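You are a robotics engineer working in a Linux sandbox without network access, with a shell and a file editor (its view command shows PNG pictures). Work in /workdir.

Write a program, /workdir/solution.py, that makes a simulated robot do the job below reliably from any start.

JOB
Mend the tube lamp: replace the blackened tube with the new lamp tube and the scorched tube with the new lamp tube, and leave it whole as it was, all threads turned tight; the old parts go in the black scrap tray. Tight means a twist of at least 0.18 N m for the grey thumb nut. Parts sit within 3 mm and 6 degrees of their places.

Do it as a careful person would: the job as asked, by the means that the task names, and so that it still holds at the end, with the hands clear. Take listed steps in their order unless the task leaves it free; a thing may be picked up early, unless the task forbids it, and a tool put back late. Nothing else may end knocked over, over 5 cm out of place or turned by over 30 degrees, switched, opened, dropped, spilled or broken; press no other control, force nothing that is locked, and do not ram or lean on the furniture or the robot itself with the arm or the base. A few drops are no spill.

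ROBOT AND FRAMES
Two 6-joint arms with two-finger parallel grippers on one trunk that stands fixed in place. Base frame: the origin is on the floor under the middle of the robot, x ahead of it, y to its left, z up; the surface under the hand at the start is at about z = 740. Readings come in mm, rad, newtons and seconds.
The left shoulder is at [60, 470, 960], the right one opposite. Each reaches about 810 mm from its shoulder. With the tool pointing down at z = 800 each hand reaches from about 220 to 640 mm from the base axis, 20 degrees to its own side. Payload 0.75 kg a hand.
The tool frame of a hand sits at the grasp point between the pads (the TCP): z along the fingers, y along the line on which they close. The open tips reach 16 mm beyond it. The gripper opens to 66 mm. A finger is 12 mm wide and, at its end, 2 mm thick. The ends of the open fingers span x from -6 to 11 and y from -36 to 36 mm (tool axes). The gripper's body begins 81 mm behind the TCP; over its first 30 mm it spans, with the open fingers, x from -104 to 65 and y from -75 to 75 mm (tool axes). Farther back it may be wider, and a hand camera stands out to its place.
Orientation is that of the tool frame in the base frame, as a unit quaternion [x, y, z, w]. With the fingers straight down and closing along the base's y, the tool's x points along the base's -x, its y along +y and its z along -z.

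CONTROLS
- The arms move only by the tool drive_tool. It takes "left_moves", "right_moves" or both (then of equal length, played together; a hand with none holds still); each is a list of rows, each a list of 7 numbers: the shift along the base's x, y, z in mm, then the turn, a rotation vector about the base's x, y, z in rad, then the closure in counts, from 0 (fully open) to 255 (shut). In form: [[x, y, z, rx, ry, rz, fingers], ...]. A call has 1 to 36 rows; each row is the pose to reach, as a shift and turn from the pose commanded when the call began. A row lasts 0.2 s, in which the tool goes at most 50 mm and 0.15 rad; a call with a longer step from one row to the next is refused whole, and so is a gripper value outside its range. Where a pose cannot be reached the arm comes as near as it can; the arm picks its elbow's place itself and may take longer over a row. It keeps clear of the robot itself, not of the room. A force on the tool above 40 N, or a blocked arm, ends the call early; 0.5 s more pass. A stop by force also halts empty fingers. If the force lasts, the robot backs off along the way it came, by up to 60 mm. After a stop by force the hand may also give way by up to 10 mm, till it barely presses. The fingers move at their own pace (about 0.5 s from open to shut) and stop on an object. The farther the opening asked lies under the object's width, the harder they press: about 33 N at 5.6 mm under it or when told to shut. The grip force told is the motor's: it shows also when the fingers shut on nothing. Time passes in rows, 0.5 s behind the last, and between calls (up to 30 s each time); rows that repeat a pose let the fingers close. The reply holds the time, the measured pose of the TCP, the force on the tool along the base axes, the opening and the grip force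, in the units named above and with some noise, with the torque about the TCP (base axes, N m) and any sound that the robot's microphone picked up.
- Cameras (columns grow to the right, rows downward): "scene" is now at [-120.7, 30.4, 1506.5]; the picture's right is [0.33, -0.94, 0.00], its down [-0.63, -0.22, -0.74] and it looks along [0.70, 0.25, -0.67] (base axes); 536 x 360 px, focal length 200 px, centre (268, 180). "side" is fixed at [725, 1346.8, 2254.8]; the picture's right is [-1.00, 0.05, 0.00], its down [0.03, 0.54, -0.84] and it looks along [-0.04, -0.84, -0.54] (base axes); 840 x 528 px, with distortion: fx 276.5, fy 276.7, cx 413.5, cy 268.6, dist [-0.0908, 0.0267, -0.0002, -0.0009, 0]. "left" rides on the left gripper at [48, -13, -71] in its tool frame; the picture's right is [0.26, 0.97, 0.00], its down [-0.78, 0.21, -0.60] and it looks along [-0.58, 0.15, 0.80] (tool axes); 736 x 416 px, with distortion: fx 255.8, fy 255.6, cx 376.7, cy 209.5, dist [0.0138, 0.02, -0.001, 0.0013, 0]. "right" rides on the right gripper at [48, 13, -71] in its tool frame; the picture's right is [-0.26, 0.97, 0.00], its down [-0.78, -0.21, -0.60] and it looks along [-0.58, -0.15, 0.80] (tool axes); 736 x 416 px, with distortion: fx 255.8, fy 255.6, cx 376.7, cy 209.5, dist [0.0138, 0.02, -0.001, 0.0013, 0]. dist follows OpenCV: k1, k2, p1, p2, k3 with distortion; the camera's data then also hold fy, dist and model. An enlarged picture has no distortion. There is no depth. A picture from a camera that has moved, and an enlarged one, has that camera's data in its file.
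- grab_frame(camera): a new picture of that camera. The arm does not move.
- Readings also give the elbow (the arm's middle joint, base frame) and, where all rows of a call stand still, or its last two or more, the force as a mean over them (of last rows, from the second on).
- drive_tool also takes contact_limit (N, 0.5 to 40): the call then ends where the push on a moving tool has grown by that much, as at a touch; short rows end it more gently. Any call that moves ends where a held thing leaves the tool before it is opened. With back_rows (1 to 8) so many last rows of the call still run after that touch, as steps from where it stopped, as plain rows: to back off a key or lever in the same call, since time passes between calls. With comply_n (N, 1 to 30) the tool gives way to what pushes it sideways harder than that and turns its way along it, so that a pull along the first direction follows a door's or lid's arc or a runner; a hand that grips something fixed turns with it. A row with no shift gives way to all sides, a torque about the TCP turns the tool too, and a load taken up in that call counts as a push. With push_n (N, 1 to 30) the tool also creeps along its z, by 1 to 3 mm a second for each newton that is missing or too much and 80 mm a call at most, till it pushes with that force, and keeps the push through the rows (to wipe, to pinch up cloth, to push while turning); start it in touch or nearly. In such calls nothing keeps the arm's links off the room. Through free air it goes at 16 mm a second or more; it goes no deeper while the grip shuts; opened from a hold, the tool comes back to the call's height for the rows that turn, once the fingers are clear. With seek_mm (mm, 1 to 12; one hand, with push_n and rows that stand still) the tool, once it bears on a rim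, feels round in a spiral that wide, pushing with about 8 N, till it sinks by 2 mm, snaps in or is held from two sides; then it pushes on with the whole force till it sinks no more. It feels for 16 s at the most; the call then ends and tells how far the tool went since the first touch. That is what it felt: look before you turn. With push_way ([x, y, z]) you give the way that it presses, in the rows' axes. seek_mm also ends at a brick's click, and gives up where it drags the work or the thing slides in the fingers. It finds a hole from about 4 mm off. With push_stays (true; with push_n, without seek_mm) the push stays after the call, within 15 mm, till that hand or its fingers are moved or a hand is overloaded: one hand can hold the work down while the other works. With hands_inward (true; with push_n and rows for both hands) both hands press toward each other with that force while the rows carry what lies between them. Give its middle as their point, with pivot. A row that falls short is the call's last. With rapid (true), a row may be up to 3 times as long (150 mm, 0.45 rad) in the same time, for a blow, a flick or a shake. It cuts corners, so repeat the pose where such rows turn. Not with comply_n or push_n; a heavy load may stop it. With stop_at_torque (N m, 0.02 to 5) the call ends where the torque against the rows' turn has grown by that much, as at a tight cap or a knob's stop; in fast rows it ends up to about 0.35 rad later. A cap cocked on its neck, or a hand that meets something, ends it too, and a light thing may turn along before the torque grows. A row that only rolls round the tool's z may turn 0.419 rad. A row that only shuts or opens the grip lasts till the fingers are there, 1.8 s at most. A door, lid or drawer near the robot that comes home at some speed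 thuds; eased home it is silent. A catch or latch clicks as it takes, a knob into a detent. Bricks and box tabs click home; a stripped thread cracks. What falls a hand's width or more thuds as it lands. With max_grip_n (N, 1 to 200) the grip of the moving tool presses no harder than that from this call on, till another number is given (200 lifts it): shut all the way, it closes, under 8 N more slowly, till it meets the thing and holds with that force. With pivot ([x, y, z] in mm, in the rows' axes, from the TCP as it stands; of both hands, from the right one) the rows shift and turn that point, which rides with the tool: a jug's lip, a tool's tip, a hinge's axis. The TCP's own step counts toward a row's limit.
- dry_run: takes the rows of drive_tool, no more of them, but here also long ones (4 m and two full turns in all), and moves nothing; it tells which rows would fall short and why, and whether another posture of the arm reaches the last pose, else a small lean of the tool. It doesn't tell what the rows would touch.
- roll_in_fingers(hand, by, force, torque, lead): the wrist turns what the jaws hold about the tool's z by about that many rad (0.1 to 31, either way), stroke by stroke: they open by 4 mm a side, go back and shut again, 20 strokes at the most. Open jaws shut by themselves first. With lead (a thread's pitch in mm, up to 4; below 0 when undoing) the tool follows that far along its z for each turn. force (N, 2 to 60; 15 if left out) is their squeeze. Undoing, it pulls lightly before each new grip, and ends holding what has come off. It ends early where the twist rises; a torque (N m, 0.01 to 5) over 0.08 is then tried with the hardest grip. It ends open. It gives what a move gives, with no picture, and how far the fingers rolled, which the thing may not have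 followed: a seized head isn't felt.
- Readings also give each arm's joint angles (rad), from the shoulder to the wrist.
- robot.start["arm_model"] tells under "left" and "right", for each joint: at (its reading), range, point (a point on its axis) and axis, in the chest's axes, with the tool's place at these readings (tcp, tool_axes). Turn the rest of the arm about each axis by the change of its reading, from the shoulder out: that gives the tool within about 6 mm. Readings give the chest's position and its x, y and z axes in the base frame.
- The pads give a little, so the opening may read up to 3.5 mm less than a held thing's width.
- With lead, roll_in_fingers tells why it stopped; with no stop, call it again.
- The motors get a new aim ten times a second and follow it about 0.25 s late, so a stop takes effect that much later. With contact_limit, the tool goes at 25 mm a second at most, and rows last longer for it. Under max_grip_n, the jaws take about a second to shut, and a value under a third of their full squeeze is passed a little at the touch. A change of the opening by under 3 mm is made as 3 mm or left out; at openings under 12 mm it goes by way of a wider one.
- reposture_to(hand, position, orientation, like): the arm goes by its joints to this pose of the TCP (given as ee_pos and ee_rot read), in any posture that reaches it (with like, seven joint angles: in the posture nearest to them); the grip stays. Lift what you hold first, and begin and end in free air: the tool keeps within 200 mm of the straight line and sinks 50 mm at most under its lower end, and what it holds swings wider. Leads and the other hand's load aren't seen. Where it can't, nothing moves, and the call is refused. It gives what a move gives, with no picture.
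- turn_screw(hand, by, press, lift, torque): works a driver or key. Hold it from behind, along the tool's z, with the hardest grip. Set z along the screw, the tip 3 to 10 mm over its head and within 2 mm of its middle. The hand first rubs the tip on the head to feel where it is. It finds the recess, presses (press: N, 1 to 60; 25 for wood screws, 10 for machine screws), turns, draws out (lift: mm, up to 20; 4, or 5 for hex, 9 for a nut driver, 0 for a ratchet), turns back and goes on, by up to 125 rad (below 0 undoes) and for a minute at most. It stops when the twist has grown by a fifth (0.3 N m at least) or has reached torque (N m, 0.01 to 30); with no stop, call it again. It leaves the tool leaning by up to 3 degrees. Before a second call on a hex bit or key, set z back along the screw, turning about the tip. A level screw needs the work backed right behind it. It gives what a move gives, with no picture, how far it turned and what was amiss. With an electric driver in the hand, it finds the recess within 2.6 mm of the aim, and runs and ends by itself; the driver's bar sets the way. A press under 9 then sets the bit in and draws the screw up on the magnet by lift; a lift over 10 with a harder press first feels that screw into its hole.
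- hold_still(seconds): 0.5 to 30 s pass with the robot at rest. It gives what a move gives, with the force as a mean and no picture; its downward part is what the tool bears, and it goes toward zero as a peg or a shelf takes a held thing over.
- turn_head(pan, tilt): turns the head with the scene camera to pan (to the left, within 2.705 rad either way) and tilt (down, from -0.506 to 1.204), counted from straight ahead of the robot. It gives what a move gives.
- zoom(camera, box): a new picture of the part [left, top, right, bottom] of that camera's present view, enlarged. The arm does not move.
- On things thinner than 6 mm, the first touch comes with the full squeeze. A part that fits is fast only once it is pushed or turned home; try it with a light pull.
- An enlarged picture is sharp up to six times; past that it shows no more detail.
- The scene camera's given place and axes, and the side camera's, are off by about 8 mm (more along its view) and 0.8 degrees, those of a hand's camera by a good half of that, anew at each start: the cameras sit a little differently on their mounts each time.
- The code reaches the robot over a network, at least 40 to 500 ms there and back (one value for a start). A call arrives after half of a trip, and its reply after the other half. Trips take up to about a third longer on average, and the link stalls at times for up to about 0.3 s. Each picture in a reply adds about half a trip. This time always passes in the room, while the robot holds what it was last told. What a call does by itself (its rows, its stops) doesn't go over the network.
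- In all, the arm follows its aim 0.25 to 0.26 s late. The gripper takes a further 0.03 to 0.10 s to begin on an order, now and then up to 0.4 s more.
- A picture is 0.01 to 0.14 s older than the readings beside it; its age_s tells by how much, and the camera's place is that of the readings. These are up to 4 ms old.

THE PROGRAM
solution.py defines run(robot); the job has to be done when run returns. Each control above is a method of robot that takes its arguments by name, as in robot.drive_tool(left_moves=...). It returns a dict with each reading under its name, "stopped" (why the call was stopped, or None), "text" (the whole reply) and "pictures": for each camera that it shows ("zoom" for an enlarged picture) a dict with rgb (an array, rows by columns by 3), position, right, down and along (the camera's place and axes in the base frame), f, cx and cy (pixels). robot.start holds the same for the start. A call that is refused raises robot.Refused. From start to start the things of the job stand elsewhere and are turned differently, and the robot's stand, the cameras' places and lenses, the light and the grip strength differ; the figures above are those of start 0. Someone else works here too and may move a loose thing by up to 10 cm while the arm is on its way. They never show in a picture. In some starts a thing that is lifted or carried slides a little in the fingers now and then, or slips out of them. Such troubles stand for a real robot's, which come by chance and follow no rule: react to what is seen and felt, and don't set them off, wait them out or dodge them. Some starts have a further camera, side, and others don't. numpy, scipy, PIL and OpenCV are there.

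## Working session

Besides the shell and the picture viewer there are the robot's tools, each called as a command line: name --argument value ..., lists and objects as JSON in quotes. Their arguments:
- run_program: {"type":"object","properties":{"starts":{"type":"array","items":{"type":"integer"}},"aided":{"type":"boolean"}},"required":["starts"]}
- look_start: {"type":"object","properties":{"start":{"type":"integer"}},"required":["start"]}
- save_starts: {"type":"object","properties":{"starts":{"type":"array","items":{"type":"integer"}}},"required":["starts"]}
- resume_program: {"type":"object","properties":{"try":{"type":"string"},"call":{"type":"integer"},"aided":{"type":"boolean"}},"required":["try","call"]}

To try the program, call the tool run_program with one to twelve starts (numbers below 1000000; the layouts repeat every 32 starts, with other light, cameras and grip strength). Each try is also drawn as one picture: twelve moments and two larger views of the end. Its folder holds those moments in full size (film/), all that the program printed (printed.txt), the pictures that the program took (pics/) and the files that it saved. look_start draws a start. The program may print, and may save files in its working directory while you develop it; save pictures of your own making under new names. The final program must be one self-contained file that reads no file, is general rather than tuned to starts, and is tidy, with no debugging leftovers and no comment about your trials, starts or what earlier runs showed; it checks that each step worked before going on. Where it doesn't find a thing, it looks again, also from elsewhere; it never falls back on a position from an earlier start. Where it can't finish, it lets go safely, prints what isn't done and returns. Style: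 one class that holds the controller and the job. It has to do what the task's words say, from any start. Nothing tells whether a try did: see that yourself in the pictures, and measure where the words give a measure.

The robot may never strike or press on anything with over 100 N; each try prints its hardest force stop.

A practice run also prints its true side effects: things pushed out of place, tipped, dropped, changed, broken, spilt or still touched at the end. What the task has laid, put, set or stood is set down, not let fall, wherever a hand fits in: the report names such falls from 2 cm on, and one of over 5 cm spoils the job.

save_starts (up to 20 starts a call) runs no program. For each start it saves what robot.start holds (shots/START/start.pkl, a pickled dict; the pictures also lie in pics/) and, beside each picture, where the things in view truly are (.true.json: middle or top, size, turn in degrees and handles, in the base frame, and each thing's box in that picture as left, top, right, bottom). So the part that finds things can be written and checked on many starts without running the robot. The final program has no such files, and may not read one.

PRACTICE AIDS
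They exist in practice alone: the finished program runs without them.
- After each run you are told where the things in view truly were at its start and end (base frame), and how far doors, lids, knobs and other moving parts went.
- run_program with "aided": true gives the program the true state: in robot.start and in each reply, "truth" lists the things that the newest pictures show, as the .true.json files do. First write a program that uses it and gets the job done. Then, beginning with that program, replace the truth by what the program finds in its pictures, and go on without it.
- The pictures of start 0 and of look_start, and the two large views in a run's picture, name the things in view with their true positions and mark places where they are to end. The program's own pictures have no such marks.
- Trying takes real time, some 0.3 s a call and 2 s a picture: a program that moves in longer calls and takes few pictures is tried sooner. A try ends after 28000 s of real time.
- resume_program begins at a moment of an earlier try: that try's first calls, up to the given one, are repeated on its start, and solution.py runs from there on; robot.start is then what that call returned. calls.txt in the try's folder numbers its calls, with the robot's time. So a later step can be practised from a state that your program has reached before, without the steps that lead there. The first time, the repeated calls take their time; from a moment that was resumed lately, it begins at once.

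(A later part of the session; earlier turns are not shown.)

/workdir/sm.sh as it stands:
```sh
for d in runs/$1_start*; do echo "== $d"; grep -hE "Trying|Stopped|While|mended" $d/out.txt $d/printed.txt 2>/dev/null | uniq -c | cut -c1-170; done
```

run_program --starts '[322,323,326,330,331,338,341,343,344,348,325,337]' --aided true

```text
start 322: the program ran to its end; ended at 1746 s after 970 calls; force stops 0; side effects: none; picture: runs/062_start322/film.png
truly, at the start (base frame, mm): tube lamp middle [378.0, 172.0, 799.0], turned -93.0 degrees; lamp hood middle [345.0, 174.0, 851.0], turned -93.0 degrees; lamp tube middle [398.0, 477.0, 762.0], turned -90.0 degrees; lamp tube middle [398.0, 419.0, 762.0], turned -90.0 degrees; grey thumb nut middle [351.0, 296.0, 855.0], turned -93.0 degrees; grey thumb nut middle [338.0, 52.0, 855.0], turned -93.0 degrees; black scrap tray top [423.0, -295.0, 744.0], turned -120.0 degrees; black scrap tray middle [423.0, -295.0, 755.0], turned -120.0 degrees; blue tube tray middle [401.0, 448.0, 752.0], turned -90.0 degrees; tube lamp leaflet middle [680.0, 130.0, 873.0], turned -86.0 degrees
truly, at the end (base frame, mm): tube lamp middle [373.0, 180.0, 799.0], turned -96.0 degrees; lamp hood middle [340.0, 182.0, 851.0], turned -96.0 degrees; lamp tube middle [369.0, 255.0, 806.0], turned -96.0 degrees; grey thumb nut middle [352.0, 304.0, 855.0], turned 25.0 degrees; grey thumb nut middle [328.0, 61.0, 855.0], turned 31.0 degrees; blackened tube middle [437.0, -275.0, 753.0], turned -120.0 degrees; scorched tube middle [412.0, -317.0, 753.0], turned -120.0 degrees; black scrap tray top [423.0, -295.0, 744.0], turned -120.0 degrees; blue tube tray middle [402.0, 448.0, 752.0], turned -90.0 degrees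; black scrap tray middle [423.0, -295.0, 755.0], turned -120.0 degrees

start 323: the program ran to its end; ended at 1766 s after 1064 calls; force stops 0; side effects: none; picture: runs/062_start323/film.png
truly, at the start (base frame, mm): tube lamp middle [409.0, -81.0, 799.0], turned -96.0 degrees; lamp hood middle [376.0, -77.0, 851.0], turned -96.0 degrees; lamp tube middle [342.0, 474.0, 762.0], turned -80.0 degrees; lamp tube middle [353.0, 417.0, 762.0], turned -80.0 degrees; grey thumb nut middle [388.0, 44.0, 855.0], turned -96.0 degrees; grey thumb nut middle [364.0, -199.0, 855.0], turned -96.0 degrees; black scrap tray top [473.0, -378.0, 744.0], turned -75.0 degrees; black scrap tray middle [473.0, -378.0, 755.0], turned -75.0 degrees
truly, at the end (base frame, mm): tube lamp middle [418.0, -89.0, 799.0], turned -97.0 degrees; lamp hood middle [385.0, -85.0, 851.0], turned -97.0 degrees; lamp tube middle [415.0, -13.0, 806.0], turned -97.0 degrees; lamp tube middle [404.0, -112.0, 806.0], turned -97.0 degrees; grey thumb nut middle [399.0, 36.0, 855.0], turned 47.0 degrees; blackened tube middle [474.0, -354.0, 753.0], turned 106.0 degrees; scorched tube middle [480.0, -392.0, 753.0], turned 105.0 degrees; black scrap tray top [473.0, -378.0, 744.0], turned -75.0 degrees; blue tube tray middle [351.0, 446.0, 752.0], turned -80.0 degrees; black scrap tray middle [473.0, -378.0, 755.0], turned -75.0 degrees

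start 326: the program ran to its end; ended at 1846 s after 1002 calls; force stops 0; side effects: none; picture: runs/062_start326/film.png
truly, at the start (base frame, mm): tube lamp middle [410.0, 55.0, 799.0], turned -92.0 degrees; lamp hood middle [378.0, 56.0, 851.0], turned -92.0 degrees; lamp tube middle [425.0, 581.0, 762.0], turned -95.0 degrees; lamp tube middle [419.0, 523.0, 762.0], turned -95.0 degrees; grey thumb nut middle [381.0, 178.0, 855.0], turned -92.0 degrees; grey thumb nut middle [374.0, -66.0, 855.0], turned -92.0 degrees; black scrap tray top [454.0, -285.0, 744.0], turned -119.0 degrees; black scrap tray middle [454.0, -285.0, 755.0], turned -119.0 degrees
truly, at the end (base frame, mm): tube lamp middle [409.0, 50.0, 799.0], turned -94.0 degrees; lamp hood middle [376.0, 52.0, 851.0], turned -94.0 degrees; lamp tube middle [402.0, 126.0, 806.0], turned -94.0 degrees; lamp tube middle [395.0, 26.0, 806.0], turned -94.0 degrees; grey thumb nut middle [384.0, 174.0, 855.0], turned 61.0 degrees; grey thumb nut middle [368.0, -69.0, 855.0], turned 29.0 degrees; blackened tube middle [466.0, -262.0, 753.0], turned 61.0 degrees; scorched tube middle [447.0, -306.0, 753.0], turned -120.0 degrees; black scrap tray top [454.0, -285.0, 744.0], turned -119.0 degrees; blue tube tray middle [425.0, 551.0, 752.0], turned -95.0 degrees; black scrap tray middle [454.0, -285.0, 755.0], turned -119.0 degrees
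truly, parts that move: pink mailer left inner wall turns from 90 (shut) to 0 (open) degrees: 0 at the start, 0 to 0 on the way, 0 at the end

start 330: the program ran to its end; ended at 1751 s after 1040 calls; force stops 0; side effects: none; picture: runs/062_start330/film.png
truly, at the start (base frame, mm): tube lamp middle [442.0, 81.0, 799.0], turned -94.0 degrees; lamp hood middle [409.0, 84.0, 851.0], turned -94.0 degrees; lamp tube middle [384.0, 483.0, 762.0], turned -95.0 degrees; lamp tube middle [378.0, 425.0, 762.0], turned -95.0 degrees; grey thumb nut middle [419.0, 206.0, 855.0], turned -94.0 degrees; grey thumb nut middle [400.0, -38.0, 855.0], turned -94.0 degrees; black scrap tray top [446.0, -346.0, 744.0], turned -121.0 degrees; blue tube tray middle [385.0, 454.0, 752.0], turned -95.0 degrees; black scrap tray middle [446.0, -346.0, 755.0], turned -121.0 degrees
truly, at the end (base frame, mm): tube lamp middle [439.0, 70.0, 799.0], turned -93.0 degrees; lamp hood middle [406.0, 72.0, 851.0], turned -93.0 degrees; lamp tube middle [431.0, 145.0, 806.0], turned -93.0 degrees; lamp tube middle [426.0, 46.0, 806.0], turned -93.0 degrees; grey thumb nut middle [412.0, 193.0, 855.0], turned 56.0 degrees; grey thumb nut middle [400.0, -50.0, 855.0], turned 56.0 degrees; blackened tube middle [459.0, -324.0, 753.0], turned -121.0 degrees; scorched tube middle [437.0, -365.0, 753.0], turned -120.0 degrees; black scrap tray top [446.0, -346.0, 744.0], turned -121.0 degrees; blue tube tray middle [385.0, 454.0, 752.0], turned -95.0 degrees; black scrap tray middle [446.0, -346.0, 755.0], turned -121.0 degrees
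truly, parts that move: pink mailer left inner wall turns from 90 (shut) to 0 (open) degrees: 0 at the start, 0 to 0 on the way, 0 at the end

start 331: the program ran to its end; ended at 1908 s after 1065 calls; force stops 0; side effects: none; picture: runs/062_start331/film.png
truly, at the start (base frame, mm): tube lamp middle [465.0, 119.0, 799.0], turned -142.0 degrees; lamp reflector middle [444.0, 145.0, 819.0], turned -142.0 degrees; lamp hood middle [444.0, 145.0, 851.0], turned -142.0 degrees; lamp tube middle [524.0, 524.0, 762.0], turned -104.0 degrees; lamp tube middle [510.0, 468.0, 762.0], turned -104.0 degrees; grey thumb nut middle [540.0, 220.0, 855.0], turned -142.0 degrees; grey thumb nut middle [348.0, 70.0, 855.0], turned -142.0 degrees; black scrap tray top [532.0, -279.0, 744.0], turned -103.0 degrees; black scrap tray middle [532.0, -279.0, 755.0], turned -103.0 degrees
truly, at the end (base frame, mm): tube lamp middle [453.0, 133.0, 799.0], turned -149.0 degrees; lamp hood middle [436.0, 160.0, 851.0], turned -149.0 degrees; lamp tube middle [512.0, 182.0, 806.0], turned -149.0 degrees; lamp tube middle [426.0, 130.0, 806.0], turned -149.0 degrees; grey thumb nut middle [541.0, 225.0, 855.0], turned 21.0 degrees; grey thumb nut middle [332.0, 98.0, 855.0], turned -7.0 degrees; blackened tube middle [540.0, -255.0, 753.0], turned 77.0 degrees; scorched tube middle [531.0, -304.0, 753.0], turned 76.0 degrees; black scrap tray top [532.0, -279.0, 744.0], turned -103.0 degrees; blue tube tray middle [521.0, 495.0, 752.0], turned -104.0 degrees
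truly, parts that move: pink mailer left inner wall turns from 90 (shut) to 0 (open) degrees: 0 at the start, 0 to 0 on the way, 0 at the end

start 338: the program ran to its end; ended at 1936 s after 1102 calls; force stops 0; side effects: none; picture: runs/062_start338/film.png
truly, at the start (base frame, mm): tube lamp middle [439.0, 211.0, 799.0], turned -106.0 degrees; lamp hood middle [407.0, 220.0, 851.0], turned -106.0 degrees; lamp tube middle [458.0, 531.0, 762.0], turned -94.0 degrees; lamp tube middle [454.0, 473.0, 762.0], turned -94.0 degrees; grey thumb nut middle [441.0, 338.0, 855.0], turned -106.0 degrees; grey thumb nut middle [374.0, 103.0, 855.0], turned -106.0 degrees; black scrap tray top [393.0, -259.0, 744.0], turned -107.0 degrees; blue tube tray middle [459.0, 502.0, 752.0], turned -94.0 degrees; black scrap tray middle [393.0, -259.0, 755.0], turned -107.0 degrees; tube lamp leaflet middle [733.0, 184.0, 873.0], turned -91.0 degrees
truly, at the end (base frame, mm): tube lamp middle [440.0, 214.0, 799.0], turned -108.0 degrees; lamp hood middle [408.0, 224.0, 851.0], turned -108.0 degrees; lamp tube middle [452.0, 289.0, 806.0], turned -108.0 degrees; lamp tube middle [421.0, 194.0, 806.0], turned -108.0 degrees; grey thumb nut middle [446.0, 340.0, 855.0], turned 36.0 degrees; grey thumb nut middle [370.0, 109.0, 855.0], turned 20.0 degrees; blackened tube middle [400.0, -236.0, 753.0], turned -107.0 degrees; scorched tube middle [386.0, -281.0, 753.0], turned -107.0 degrees; black scrap tray top [393.0, -259.0, 744.0], turned -107.0 degrees; blue tube tray middle [459.0, 502.0, 752.0], turned -94.0 degrees; black scrap tray middle [393.0, -259.0, 755.0], turned -107.0 degrees
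truly, parts that move: pink mailer left inner wall turns from 90 (shut) to 0 (open) degrees: 0 at the start, 0 to 0 on the way, 0 at the end

start 341: the program ran to its end; ended at 2168 s after 1054 calls; force stops 0; side effects: none; picture: runs/062_start341/film.png
truly, at the start (base frame, mm): tube lamp middle [407.0, 119.0, 799.0], turned -97.0 degrees; lamp hood middle [374.0, 123.0, 851.0], turned -97.0 degrees; lamp tube middle [457.0, 476.0, 762.0], turned -100.0 degrees; lamp tube middle [448.0, 419.0, 762.0], turned -100.0 degrees; grey thumb nut middle [389.0, 244.0, 855.0], turned -97.0 degrees; grey thumb nut middle [359.0, 2.0, 855.0], turned -97.0 degrees; black scrap tray top [402.0, -344.0, 744.0], turned -50.0 degrees; black scrap tray middle [402.0, -344.0, 755.0], turned -50.0 degrees; blue tube tray middle [456.0, 447.0, 752.0], turned -100.0 degrees; tube lamp leaflet middle [745.0, 155.0, 873.0], turned -103.0 degrees
truly, at the end (base frame, mm): tube lamp middle [404.0, 128.0, 799.0], turned -100.0 degrees; lamp hood middle [372.0, 134.0, 851.0], turned -100.0 degrees; lamp tube middle [405.0, 204.0, 806.0], turned -100.0 degrees; lamp tube middle [388.0, 105.0, 806.0], turned -100.0 degrees; grey thumb nut middle [392.0, 254.0, 855.0], turned 47.0 degrees; grey thumb nut middle [350.0, 13.0, 855.0], turned 54.0 degrees; blackened tube middle [390.0, -329.0, 753.0], turned -50.0 degrees; scorched tube middle [423.0, -365.0, 753.0], turned -50.0 degrees; black scrap tray top [402.0, -344.0, 744.0], turned -50.0 degrees; blue tube tray middle [456.0, 446.0, 752.0], turned -100.0 degrees; black scrap tray middle [402.0, -344.0, 755.0], turned -50.0 degrees
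truly, parts that move: pink mailer left inner wall turns from 90 (shut) to 0 (open) degrees: 0 at the start, 0 to 0 on the way, 0 at the end

start 343: the program ran to its end; ended at 2397 s after 1106 calls; force stops 0; side effects: none; picture: runs/062_start343/film.png
truly, at the start (base frame, mm): tube lamp middle [474.0, 180.0, 799.0], turned -137.0 degrees; lamp hood middle [451.0, 204.0, 851.0], turned -137.0 degrees; lamp tube middle [447.0, 528.0, 762.0], turned -107.0 degrees; lamp tube middle [430.0, 473.0, 762.0], turned -107.0 degrees; grey thumb nut middle [541.0, 287.0, 855.0], turned -137.0 degrees; grey thumb nut middle [362.0, 121.0, 855.0], turned -137.0 degrees; black scrap tray top [508.0, -243.0, 744.0], turned -71.0 degrees; black scrap tray middle [508.0, -243.0, 755.0], turned -71.0 degrees; blue tube tray middle [442.0, 499.0, 752.0], turned -107.0 degrees
truly, at the end (base frame, mm): tube lamp middle [472.0, 177.0, 799.0], turned -141.0 degrees; lamp hood middle [451.0, 202.0, 851.0], turned -141.0 degrees; lamp tube middle [523.0, 233.0, 806.0], turned -141.0 degrees; lamp tube middle [446.0, 170.0, 806.0], turned -141.0 degrees; grey thumb nut middle [546.0, 280.0, 855.0], turned 12.0 degrees; grey thumb nut middle [357.0, 125.0, 855.0], turned 8.0 degrees; blackened tube middle [502.0, -221.0, 753.0], turned 109.0 degrees; scorched tube middle [515.0, -265.0, 753.0], turned 109.0 degrees; black scrap tray top [508.0, -243.0, 744.0], turned -71.0 degrees; blue tube tray middle [442.0, 499.0, 752.0], turned -107.0 degrees
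truly, parts that move: pink mailer left inner wall turns from 90 (shut) to 0 (open) degrees: 0 at the start, 0 to 0 on the way, 0 at the end

start 344: the program ran to its end; ended at 1705 s after 1013 calls; force stops 0; side effects: none; picture: runs/062_start344/film.png
truly, at the start (base frame, mm): tube lamp middle [423.0, 81.0, 799.0], turned -81.0 degrees; lamp hood middle [391.0, 76.0, 851.0], turned -81.0 degrees; lamp tube middle [364.0, 480.0, 762.0], turned -89.0 degrees; lamp tube middle [365.0, 422.0, 762.0], turned -89.0 degrees; grey thumb nut middle [371.0, 197.0, 855.0], turned -81.0 degrees; grey thumb nut middle [410.0, -44.0, 855.0], turned -81.0 degrees; black scrap tray top [512.0, -333.0, 744.0], turned -117.0 degrees; black scrap tray middle [512.0, -333.0, 755.0], turned -117.0 degrees; blue tube tray middle [368.0, 451.0, 752.0], turned -89.0 degrees
truly, at the end (base frame, mm): tube lamp middle [418.0, 82.0, 799.0], turned -80.0 degrees; lamp hood middle [386.0, 77.0, 851.0], turned -80.0 degrees; lamp tube middle [394.0, 154.0, 806.0], turned -80.0 degrees; lamp tube middle [410.0, 56.0, 806.0], turned -80.0 degrees; grey thumb nut middle [365.0, 197.0, 855.0], turned 48.0 degrees; grey thumb nut middle [405.0, -43.0, 855.0], turned 61.0 degrees; blackened tube middle [525.0, -313.0, 753.0], turned 63.0 degrees; scorched tube middle [503.0, -357.0, 753.0], turned -117.0 degrees; black scrap tray top [512.0, -333.0, 744.0], turned -117.0 degrees; blue tube tray middle [368.0, 451.0, 752.0], turned -89.0 degrees

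start 348: the program ran to its end; ended at 2061 s after 1094 calls; force stops 0; side effects: none; picture: runs/062_start348/film.png
truly, at the start (base frame, mm): tube lamp middle [458.0, 104.0, 799.0], turned -36.0 degrees; lamp hood middle [438.0, 77.0, 851.0], turned -36.0 degrees; lamp tube middle [458.0, 473.0, 762.0], turned -93.0 degrees; lamp tube middle [454.0, 415.0, 762.0], turned -93.0 degrees; grey thumb nut middle [339.0, 149.0, 855.0], turned -36.0 degrees; grey thumb nut middle [537.0, 6.0, 855.0], turned -36.0 degrees; black scrap tray top [500.0, -356.0, 744.0], turned -89.0 degrees; blue tube tray middle [460.0, 444.0, 752.0], turned -93.0 degrees
truly, at the end (base frame, mm): tube lamp middle [460.0, 103.0, 799.0], turned -40.0 degrees; lamp hood middle [438.0, 78.0, 851.0], turned -40.0 degrees; grey thumb nut middle [344.0, 155.0, 855.0], turned 115.0 degrees; grey thumb nut middle [532.0, 0.0, 855.0], turned 117.0 degrees; blackened tube middle [501.0, -332.0, 753.0], turned 91.0 degrees; scorched tube middle [506.0, -382.0, 753.0], turned 91.0 degrees; black scrap tray top [500.0, -356.0, 744.0], turned -89.0 degrees; blue tube tray middle [460.0, 444.0, 752.0], turned -93.0 degrees; black scrap tray middle [500.0, -356.0, 755.0], turned -89.0 degrees

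start 325: the program ran to its end; ended at 1812 s after 998 calls; force stops 1, the hardest at 40 N; side effects: none; picture: runs/062_start325/film.png
truly, at the start (base frame, mm): tube lamp middle [446.0, 111.0, 799.0], turned -72.0 degrees; lamp hood middle [414.0, 101.0, 851.0], turned -72.0 degrees; lamp tube middle [471.0, 532.0, 762.0], turned -74.0 degrees; lamp tube middle [486.0, 476.0, 762.0], turned -74.0 degrees; grey thumb nut middle [376.0, 217.0, 855.0], turned -72.0 degrees; grey thumb nut middle [453.0, -15.0, 855.0], turned -72.0 degrees; black scrap tray top [527.0, -261.0, 744.0], turned -98.0 degrees; black scrap tray middle [527.0, -261.0, 755.0], turned -98.0 degrees
truly, at the end (base frame, mm): tube lamp middle [447.0, 111.0, 799.0], turned -77.0 degrees; lamp hood middle [416.0, 104.0, 851.0], turned -77.0 degrees; lamp tube middle [420.0, 182.0, 806.0], turned -77.0 degrees; lamp tube middle [442.0, 84.0, 806.0], turned -77.0 degrees; grey thumb nut middle [389.0, 223.0, 855.0], turned 84.0 degrees; blackened tube middle [529.0, -237.0, 753.0], turned 83.0 degrees; scorched tube middle [526.0, -286.0, 753.0], turned 82.0 degrees; black scrap tray top [527.0, -261.0, 744.0], turned -98.0 degrees; blue tube tray middle [482.0, 505.0, 752.0], turned -74.0 degrees
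truly, parts that move: pink mailer left inner wall turns from 90 (shut) to 0 (open) degrees: 0 at the start, 0 to 0 on the way, 0 at the end

start 337: the program ran to its end; ended at 1730 s after 1003 calls; force stops 0; side effects: none; picture: runs/062_start337/film.png
truly, at the start (base frame, mm): tube lamp middle [492.0, 152.0, 799.0], turned -77.0 degrees; lamp hood middle [460.0, 145.0, 851.0], turned -77.0 degrees; lamp tube middle [469.0, 522.0, 762.0], turned -91.0 degrees; lamp tube middle [468.0, 464.0, 762.0], turned -91.0 degrees; grey thumb nut middle [433.0, 264.0, 855.0], turned -77.0 degrees; grey thumb nut middle [488.0, 26.0, 855.0], turned -77.0 degrees; black scrap tray top [392.0, -311.0, 744.0], turned -93.0 degrees; blue tube tray middle [472.0, 493.0, 752.0], turned -91.0 degrees; black scrap tray middle [392.0, -311.0, 755.0], turned -93.0 degrees
truly, at the end (base frame, mm): tube lamp middle [497.0, 156.0, 799.0], turned -79.0 degrees; lamp hood middle [464.0, 149.0, 851.0], turned -79.0 degrees; lamp tube middle [471.0, 227.0, 806.0], turned -79.0 degrees; lamp tube middle [491.0, 129.0, 806.0], turned -79.0 degrees; grey thumb nut middle [441.0, 269.0, 855.0], turned 65.0 degrees; grey thumb nut middle [489.0, 29.0, 855.0], turned 60.0 degrees; blackened tube middle [392.0, -288.0, 753.0], turned -93.0 degrees; scorched tube middle [390.0, -337.0, 753.0], turned -93.0 degrees; black scrap tray top [392.0, -311.0, 744.0], turned -93.0 degrees; blue tube tray middle [472.0, 493.0, 752.0], turned -91.0 degrees; black scrap tray middle [392.0, -311.0, 755.0], turned -93.0 degrees
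truly, parts that move: pink mailer left inner wall turns from 90 (shut) to 0 (open) degrees: 0 at the start, 0 to 0 on the way, 0 at the end
```

```bash
cd /workdir && cp final_v1.py solution.py; bash sm.sh 062; grep -h AUDIT runs/062_start322/out.txt | head -80
```

```text
== runs/062_start322
      1 The lamp is mended.
== runs/062_start323
      1 The lamp is mended.
== runs/062_start325
      1 Trying again: the right arm was stopped
      1 The lamp is mended.
== runs/062_start326
      1 The lamp is mended.
== runs/062_start330
      1 The lamp is mended.
== runs/062_start331
      1 Trying again: the nut has gone from its place
      1 The lamp is mended.
== runs/062_start337
      1 The lamp is mended.
== runs/062_start338
      1 Trying again: the reflector is not where it seemed to be
      1 The lamp is mended.
== runs/062_start341
      1 Trying again: the reflector doesn't sit in its place
      1 The lamp is mended.
== runs/062_start343
      1 Trying again: the left arm was stopped
      1 The lamp is mended.
== runs/062_start344
      1 The lamp is mended.
== runs/062_start348
      1 The lamp is mended.
      1 Trying again: the lamp has gone from its place
AUDIT -1 left 0 27.0 -95.0 855.0 0 0
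AUDIT -1 gripped 0 27.0 -95.0 855.0 0 0
AUDIT -1 undo -8 27.0 -95.0 855.0 0.287 -0.27
AUDIT -1 undo -6 29.0 -95.0 855.0 0.303 -0.34
AUDIT -1 undo -4 31.0 -95.0 855.0 0.273 -0.34
AUDIT -1 undo -2 32.0 -95.0 855.0 0.271 -0.32
AUDIT -1 undo 0 35.0 -95.0 855.0 0.25 -0.27
AUDIT -1 undo 2 36.0 -95.0 855.0 0.239 -0.27
AUDIT -1 undo 4 39.0 -95.0 855.0 0.192 -0.16
AUDIT -1 undo 20 56.0 -95.0 855.0 0.047 -0.04
AUDIT -1 undo 35 71.0 -95.0 855.0 0.008 0.0
AUDIT -1 undo 50 86.0 -95.0 855.0 0.042 -0.05
AUDIT -1 redo 46 83.0 -95.0 855.0 0.044 0.02
AUDIT -1 redo 42 79.0 -95.0 855.0 -0.005 0.06
AUDIT -1 redo 38 74.0 -95.0 855.0 -0.036 0.04
AUDIT -1 redo 34 71.0 -95.0 855.0 0.068 0.08
AUDIT -1 redo 30 67.0 -95.0 855.0 0.019 0.0
AUDIT -1 redo 26 63.0 -95.0 855.0 -0.013 0.03
AUDIT -1 redo 22 59.0 -95.0 855.0 0.028 0.02
AUDIT -1 redo 20 57.0 -95.0 855.0 -0.047 0.02
AUDIT -1 redo 18 55.0 -95.0 855.0 -0.004 0.02
AUDIT -1 redo 16 53.0 -95.0 855.0 0.057 0.03
AUDIT -1 redo 14 51.0 -95.0 855.0 0.027 0.04
AUDIT -1 redo 12 50.0 -95.0 855.0 0.088 0.05
AUDIT -1 redo 10 48.0 -95.0 855.0 0.104 0.08
AUDIT -1 redo 8 46.0 -95.0 855.0 0.083 0.06
AUDIT -1 redo 6 44.0 -95.0 855.0 0.099 0.16
AUDIT -1 redo 4 42.0 -95.0 855.0 0.141 0.13
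AUDIT -1 redo 2 41.0 -95.0 855.0 0.139 0.16
AUDIT -1 redo 0 39.0 -95.0 855.0 0.137 0.2
AUDIT -1 redo -2 38.0 -95.0 855.0 0.17 0.18
AUDIT -1 redo -4 38.0 -95.0 855.0 0.087 0.16
AUDIT -1 redo -6 38.0 -95.0 855.0 0.138 0.2
AUDIT -1 redo -8 38.0 -95.0 855.0 0.307 0.3
AUDIT -1 redo -10 36.0 -95.0 855.0 0.278 0.23
AUDIT -1 redo -12 35.0 -95.0 855.0 0.257 0.23
AUDIT -1 redo -14 34.0 -95.0 855.0 0.3 0.34
AUDIT -1 redo -16 32.0 -95.0 855.0 0.352 0.38
AUDIT -1 redo -18 31.0 -95.0 855.0 0.376 0.39
AUDIT -1 redo -20 30.0 -95.0 855.0 0.437 0.45
AUDIT -1 redo -22 28.0 -95.0 855.0 0.39 0.35
AUDIT -1 redo -24 27.0 -95.0 855.0 0.468 0.51
AUDIT -1 redo -26 26.0 -95.0 855.0 0.43 0.46
AUDIT 1 left 0 33.0 -95.0 855.0 0 0
AUDIT 1 gripped 0 33.0 -95.0 855.0 0 0
AUDIT 1 undo -8 33.0 -95.0 855.0 0.285 -0.33
AUDIT 1 undo -6 35.0 -95.0 855.0 0.337 -0.33
AUDIT 1 undo -4 37.0 -95.0 855.0 0.317 -0.27
AUDIT 1 undo -2 39.0 -95.0 855.0 0.297 -0.29
AUDIT 1 undo 0 41.0 -95.0 855.0 0.25 -0.24
AUDIT 1 undo 2 44.0 -95.0 855.0 0.14 -0.25
AUDIT 1 undo 4 46.0 -95.0 855.0 0.238 -0.2
AUDIT 1 undo 20 63.0 -95.0 855.0 0.051 -0.07
AUDIT 1 undo 35 78.0 -95.0 855.0 0.078 -0.02
AUDIT 1 undo 50 93.0 -95.0 855.0 0.044 -0.02
AUDIT 1 redo 46 89.0 -95.0 855.0 -0.029 0.05
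AUDIT 1 redo 42 86.0 -95.0 855.0 -0.014 0.05
AUDIT 1 redo 38 82.0 -95.0 855.0 0.019 0.06
AUDIT 1 redo 34 78.0 -95.0 855.0 0.051 0.02
AUDIT 1 redo 30 74.0 -95.0 855.0 0.03 0.08
AUDIT 1 redo 26 70.0 -95.0 855.0 0.044 0.03
AUDIT 1 redo 22 66.0 -95.0 855.0 0.022 0.06
AUDIT 1 redo 20 64.0 -95.0 855.0 0.039 0.0
AUDIT 1 redo 18 62.0 -95.0 855.0 0.01 0.05
AUDIT 1 redo 16 61.0 -95.0 855.0 0.071 0.04
AUDIT 1 redo 14 59.0 -95.0 855.0 0.069 0.04
AUDIT 1 redo 12 57.0 -95.0 855.0 0.022 0.01
AUDIT 1 redo 10 55.0 -95.0 855.0 0.047 0.07
AUDIT 1 redo 8 53.0 -95.0 855.0 0.081 0.03
AUDIT 1 redo 6 52.0 -95.0 855.0 0.115 0.08
AUDIT 1 redo 4 50.0 -95.0 855.0 0.113 0.07
AUDIT 1 redo 2 48.0 -95.0 855.0 0.121 0.13
AUDIT 1 redo 0 47.0 -95.0 855.0 0.155 0.17
AUDIT 1 redo -2 45.0 -95.0 855.0 0.171 0.17
AUDIT 1 redo -4 44.0 -95.0 855.0 0.205 0.25
AUDIT 1 redo -6 42.0 -95.0 855.0 0.203 0.21
AUDIT 1 redo -8 41.0 -95.0 855.0 0.246 0.24
AUDIT 1 redo -10 39.0 -95.0 855.0 0.217 0.31
AUDIT 1 redo -12 38.0 -95.0 855.0 0.242 0.31
AUDIT 1 redo -14 37.0 -95.0 855.0 0.285 0.35
```

```bash
cd /workdir && cat > t98.py <<'EOF'
import glob, numpy as np
for f in sorted(glob.glob('runs/062_start*/out.txt')):
    rows=[l.split()[1:] for l in open(f) if l.startswith('AUDIT')]
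    for side in ('-1','1'):
        R=[r for r in rows if r[0]==side and 'None' not in r]
        if not R: print(f,side,'none'); continue
        ang=lambda r:(float(r[3])-float(r[4]))
        a0=ang(R[0]); rel=lambda r:(ang(r)-a0+90)%180-90
        U=np.array([[rel(r),abs(float(r[7]))] for r in R if r[1]=='undo']); D=np.array([[rel(r),abs(float(r[7]))] for r in R if r[1]=='redo'])
        idle=np.median(np.r_[U[U[:,0]>38,1],D[D[:,0]>38,1]])
        u=U[(U[:,0]>0)&(U[:,0]<16)]; d=D[(D[:,1]>0.13)]
        brk=np.median(u[:,1]+0.014*u[:,0]) if len(u) else np.nan
        p=np.polyfit(d[:,0],d[:,1],1)
        print(f[14:17],f'{side:>2} z={R[0][5]} idle {idle:.2f} breakaway {brk-idle:.2f} (first moving {u[0,1]-idle if len(u) else np.nan:.2f})  retighten at left angle {p[1]-idle:.2f} slope {p[0]:.4f}')
EOF
python3 t98.py; for s in 325 343; do grep -n -B12 -A6 "Trying again" runs/062_start$s/out.txt | cut -c1-220; done
```

```text
322 -1 z=855.0 idle 0.04 breakaway 0.35 (first moving 0.30)  retighten at left angle 0.41 slope -0.0207
322  1 z=855.0 idle 0.05 breakaway 0.32 (first moving 0.28)  retighten at left angle 0.38 slope -0.0208
323 -1 z=855.0 idle 0.04 breakaway 0.24 (first moving 0.12)  retighten at left angle 0.32 slope -0.0167
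323  1 z=855.0 idle 0.06 breakaway 0.21 (first moving 0.16)  retighten at left angle 0.32 slope -0.0200
325 -1 z=855.0 idle 0.07 breakaway 0.25 (first moving 0.22)  retighten at left angle 0.30 slope -0.0173
325  1 z=855.0 idle 0.06 breakaway 0.30 (first moving 0.30)  retighten at left angle 0.34 slope -0.0188
326 -1 z=855.0 idle 0.04 breakaway 0.23 (first moving 0.22)  retighten at left angle 0.32 slope -0.0152
326  1 z=855.0 idle 0.02 breakaway 0.31 (first moving 0.37)  retighten at left angle 0.40 slope -0.0193
330 -1 z=855.0 idle 0.03 breakaway nan (first moving nan)  retighten at left angle 0.24 slope -0.0043
49-  [164] r refine lamp share 0.80 sup 36 sc 23 cov 0.10 sp 0.7 moved [-0.2  0.7 -0.1] [0.1 0.  0.1]
50-[167] r undone 1.86 t=338 p=[-2.1  0.2 20.8] F=[ 4.6  7.1 -0.7] Tz=-0.03 w=24.4 f=23.7
51-  [170] r refine lamp share 0.83 sup 38 sc 23 cov 0.10 sp 0.7 moved [0.5 0.6 0. ] [-0.   0.   0.2]
52-[173] r undone 2.78 t=352 p=[-1.4  1.1 21.3] F=[ 6.9  7.3 -1.9] Tz=-0.03 w=24.8 f=23.4
53-  [176] r refine lamp share 0.91 sup 42 sc 28 cov 0.11 sp 0.7 moved [-0.7 -0.4  0. ] [-0.  -0.1 -0. ]
54-[179] r undone 3.71 t=366 p=[-1.7  0.1 23.3] F=[ 4.7  6.1 -0.5] Tz=-0.05 w=24.8 f=23.7
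55-  [182] r refine lamp share 0.89 sup 41 sc 27 cov 0.11 sp 0.7 moved [0.1 0.1 0. ] [0.  0.  0.1]
56-[184] r undone 4.64 t=378 p=[-1.7  0.6 23.8] F=[4.7 4.5 0.3] Tz=-0.04 w=24.8 f=23.9
57-[186] r pulled: gap 0.7 rise 4.8 share 0.92 35 1.4 t=379 p=[-1.8  1.  28.6] F=[  0.9   1.8 -12.3] Tz=0.03 w=24.8 f=23.6
58-  [190] r refine lamp share 0.88 sup 42 sc 26 cov 0.11 sp 0.7 moved [ 2.2 -1.2  0. ] [-0. -0. -0.]
59-[193] r undone 5.57 t=395 p=[-2.9  0.2 24.7] F=[ 6.6  7.7 -0.2] Tz=-0.01 w=24.8 f=23.8
60-    <194> stopped in row 4 (right hand): the force on the tool passed its limit at 40 N (the readings are from after the stop); the commanded pose is now the measured one
61:Trying again: the right arm was stopped
62-  [210] r fix lamp share 0.96 sup 213 sc 149 cov 0.59 sp 0.2 moved [ 0.6  0.3 -0.4] [-0.3 -0.2 -0.1]
63-  [212] r fix lamp share 0.96 sup 197 sc 135 cov 0.54 sp 0.2 moved [ 0.2 -0.1 -0.3] [-0.  -0.1  0.1]
64-  [214] r fix lamp share 0.95 sup 181 sc 123 cov 0.49 sp 0.2 moved [-0.4 -0.   0.2] [ 0.2  0.1 -0. ]
65-[216] r closed in t=437 p=[ 0.5 -0.1  0.9] F=[ 6.5  6.6 -1.3] Tz=0.0 w=43.9 f=0.0
66-  [218] r refine lamp share 0.87 sup 41 sc 27 cov 0.11 sp 0.7 moved [ 0.1 -0.2  0.5] [0.2 0.2 0.1]
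67-[221] r undone 6.49 t=447 p=[-1.7  0.1 25.7] F=[ 2.   2.1 -1.2] Tz=0.03 w=24.4 f=23.6
443-  [817] l refine lamp share 0.87 sup 52 sc 31 cov 0.14 sp 1.0 moved [ 0.7  0.3 -0.4] [-0.   0.1  0. ]
444-[820] l done up 0.86 twist 0.05 t=1926 p=[-2.  -0.8 20.3] F=[  7.2 -10.5   0.1] Tz=0.05 w=24.8 f=9.6
445-  [823] l refine lamp share 0.87 sup 52 sc 33 cov 0.14 sp 1.0 moved [-0.  -0.   0.4] [-0.  -0.1 -0.1]
446-[827] l done up -0.07 twist 0.04 t=1944 p=[-4.6 -8.4 19.4] F=[-0.5 -1.2  1.6] Tz=0.07 w=14.9 f=8.3
447-  [834] l fix lamp share 0.86 sup 162 sc 100 cov 0.45 sp 0.1 moved [ 5.8  5.5 -0.2] [-0.  -0.1  3.3]
448-  [836] l fix lamp share 0.73 sup 95 sc 54 cov 0.26 sp 0.4 moved [ 1.  -0.3  0.9] [-0.2 -0.3 -0.1]
449-  [838] l fix lamp share 0.88 sup 97 sc 53 cov 0.27 sp 0.9 moved [ 1.7 -6.7  5.3] [-0.9  0.1  0.5]
450-[841] l closed in t=1976 p=[ 0.9 -0.3 -0.2] F=[-8.  12.  -0.1] Tz=0.01 w=43.9 f=0.0
451-[844] l tighten 8.0 twist 0.26 idle 0.00 t=1981 p=[ 1.1  1.8 17.6] F=[-7.5 12.2 -0.9] Tz=0.3 w=23.1 f=32.7
452-[845] l tighten 6.0 twist 0.34 idle 0.00 t=1983 p=[ 1.   1.9 17.7] F=[  7.4 -12.    1.4] Tz=0.37 w=23.1 f=33.0
453-[846] l tighten 4.0 twist 0.34 idle 0.00 t=1985 p=[ 0.7  2.  17.7] F=[ 7.6 -9.9  1.4] Tz=0.36 w=23.1 f=33.2
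454-    <847> stopped in row 3 (left hand): the held thing left the tool; the commanded pose is now the measured one
455:Trying again: the left arm was stopped
456-  [862] l fix lamp share 0.91 sup 156 sc 98 cov 0.44 sp 0.3 moved [ 3.5 10.9 -5.7] [ 1.2 -0.   1.9]
457-  [864] l fix lamp share 0.81 sup 88 sc 56 cov 0.24 sp 0.5 moved [-0.3  0.7 -0.9] [0.1 0.2 0.2]
458-  [866] l fix lamp share 0.83 sup 74 sc 46 cov 0.21 sp 0.8 moved [ 0.4 -0.2  0.2] [-0.1  0.   0. ]
459-[868] l closed in t=2034 p=[0.2 0.4 0.1] F=[ 1.7 -2.5 -2.2] Tz=-0.01 w=44.2 f=0.0
460-  [870] l refine lamp share 0.76 sup 48 sc 27 cov 0.13 sp 1.0 moved [0.6 1.5 0.5] [ 0.  -0.2  0. ]
461-    <876> stopped in row 7 (left hand): the held thing left the tool; the commanded pose is now the measured one
numpy/_core/fromnumeric.py:3860: RuntimeWarning: Mean of empty slice.
  return _methods._mean(a, axis=axis, dtype=dtype,
numpy/_core/_methods.py:144: RuntimeWarning: invalid value encountered in scalar divide
  ret = ret.dtype.type(ret / rcount)
Traceback (most recent call last):
  File "/workdir/t98.py", line 13, in <module>
    p=np.polyfit(d[:,0],d[:,1],1)
TypeError: expected non-empty vector for x
```

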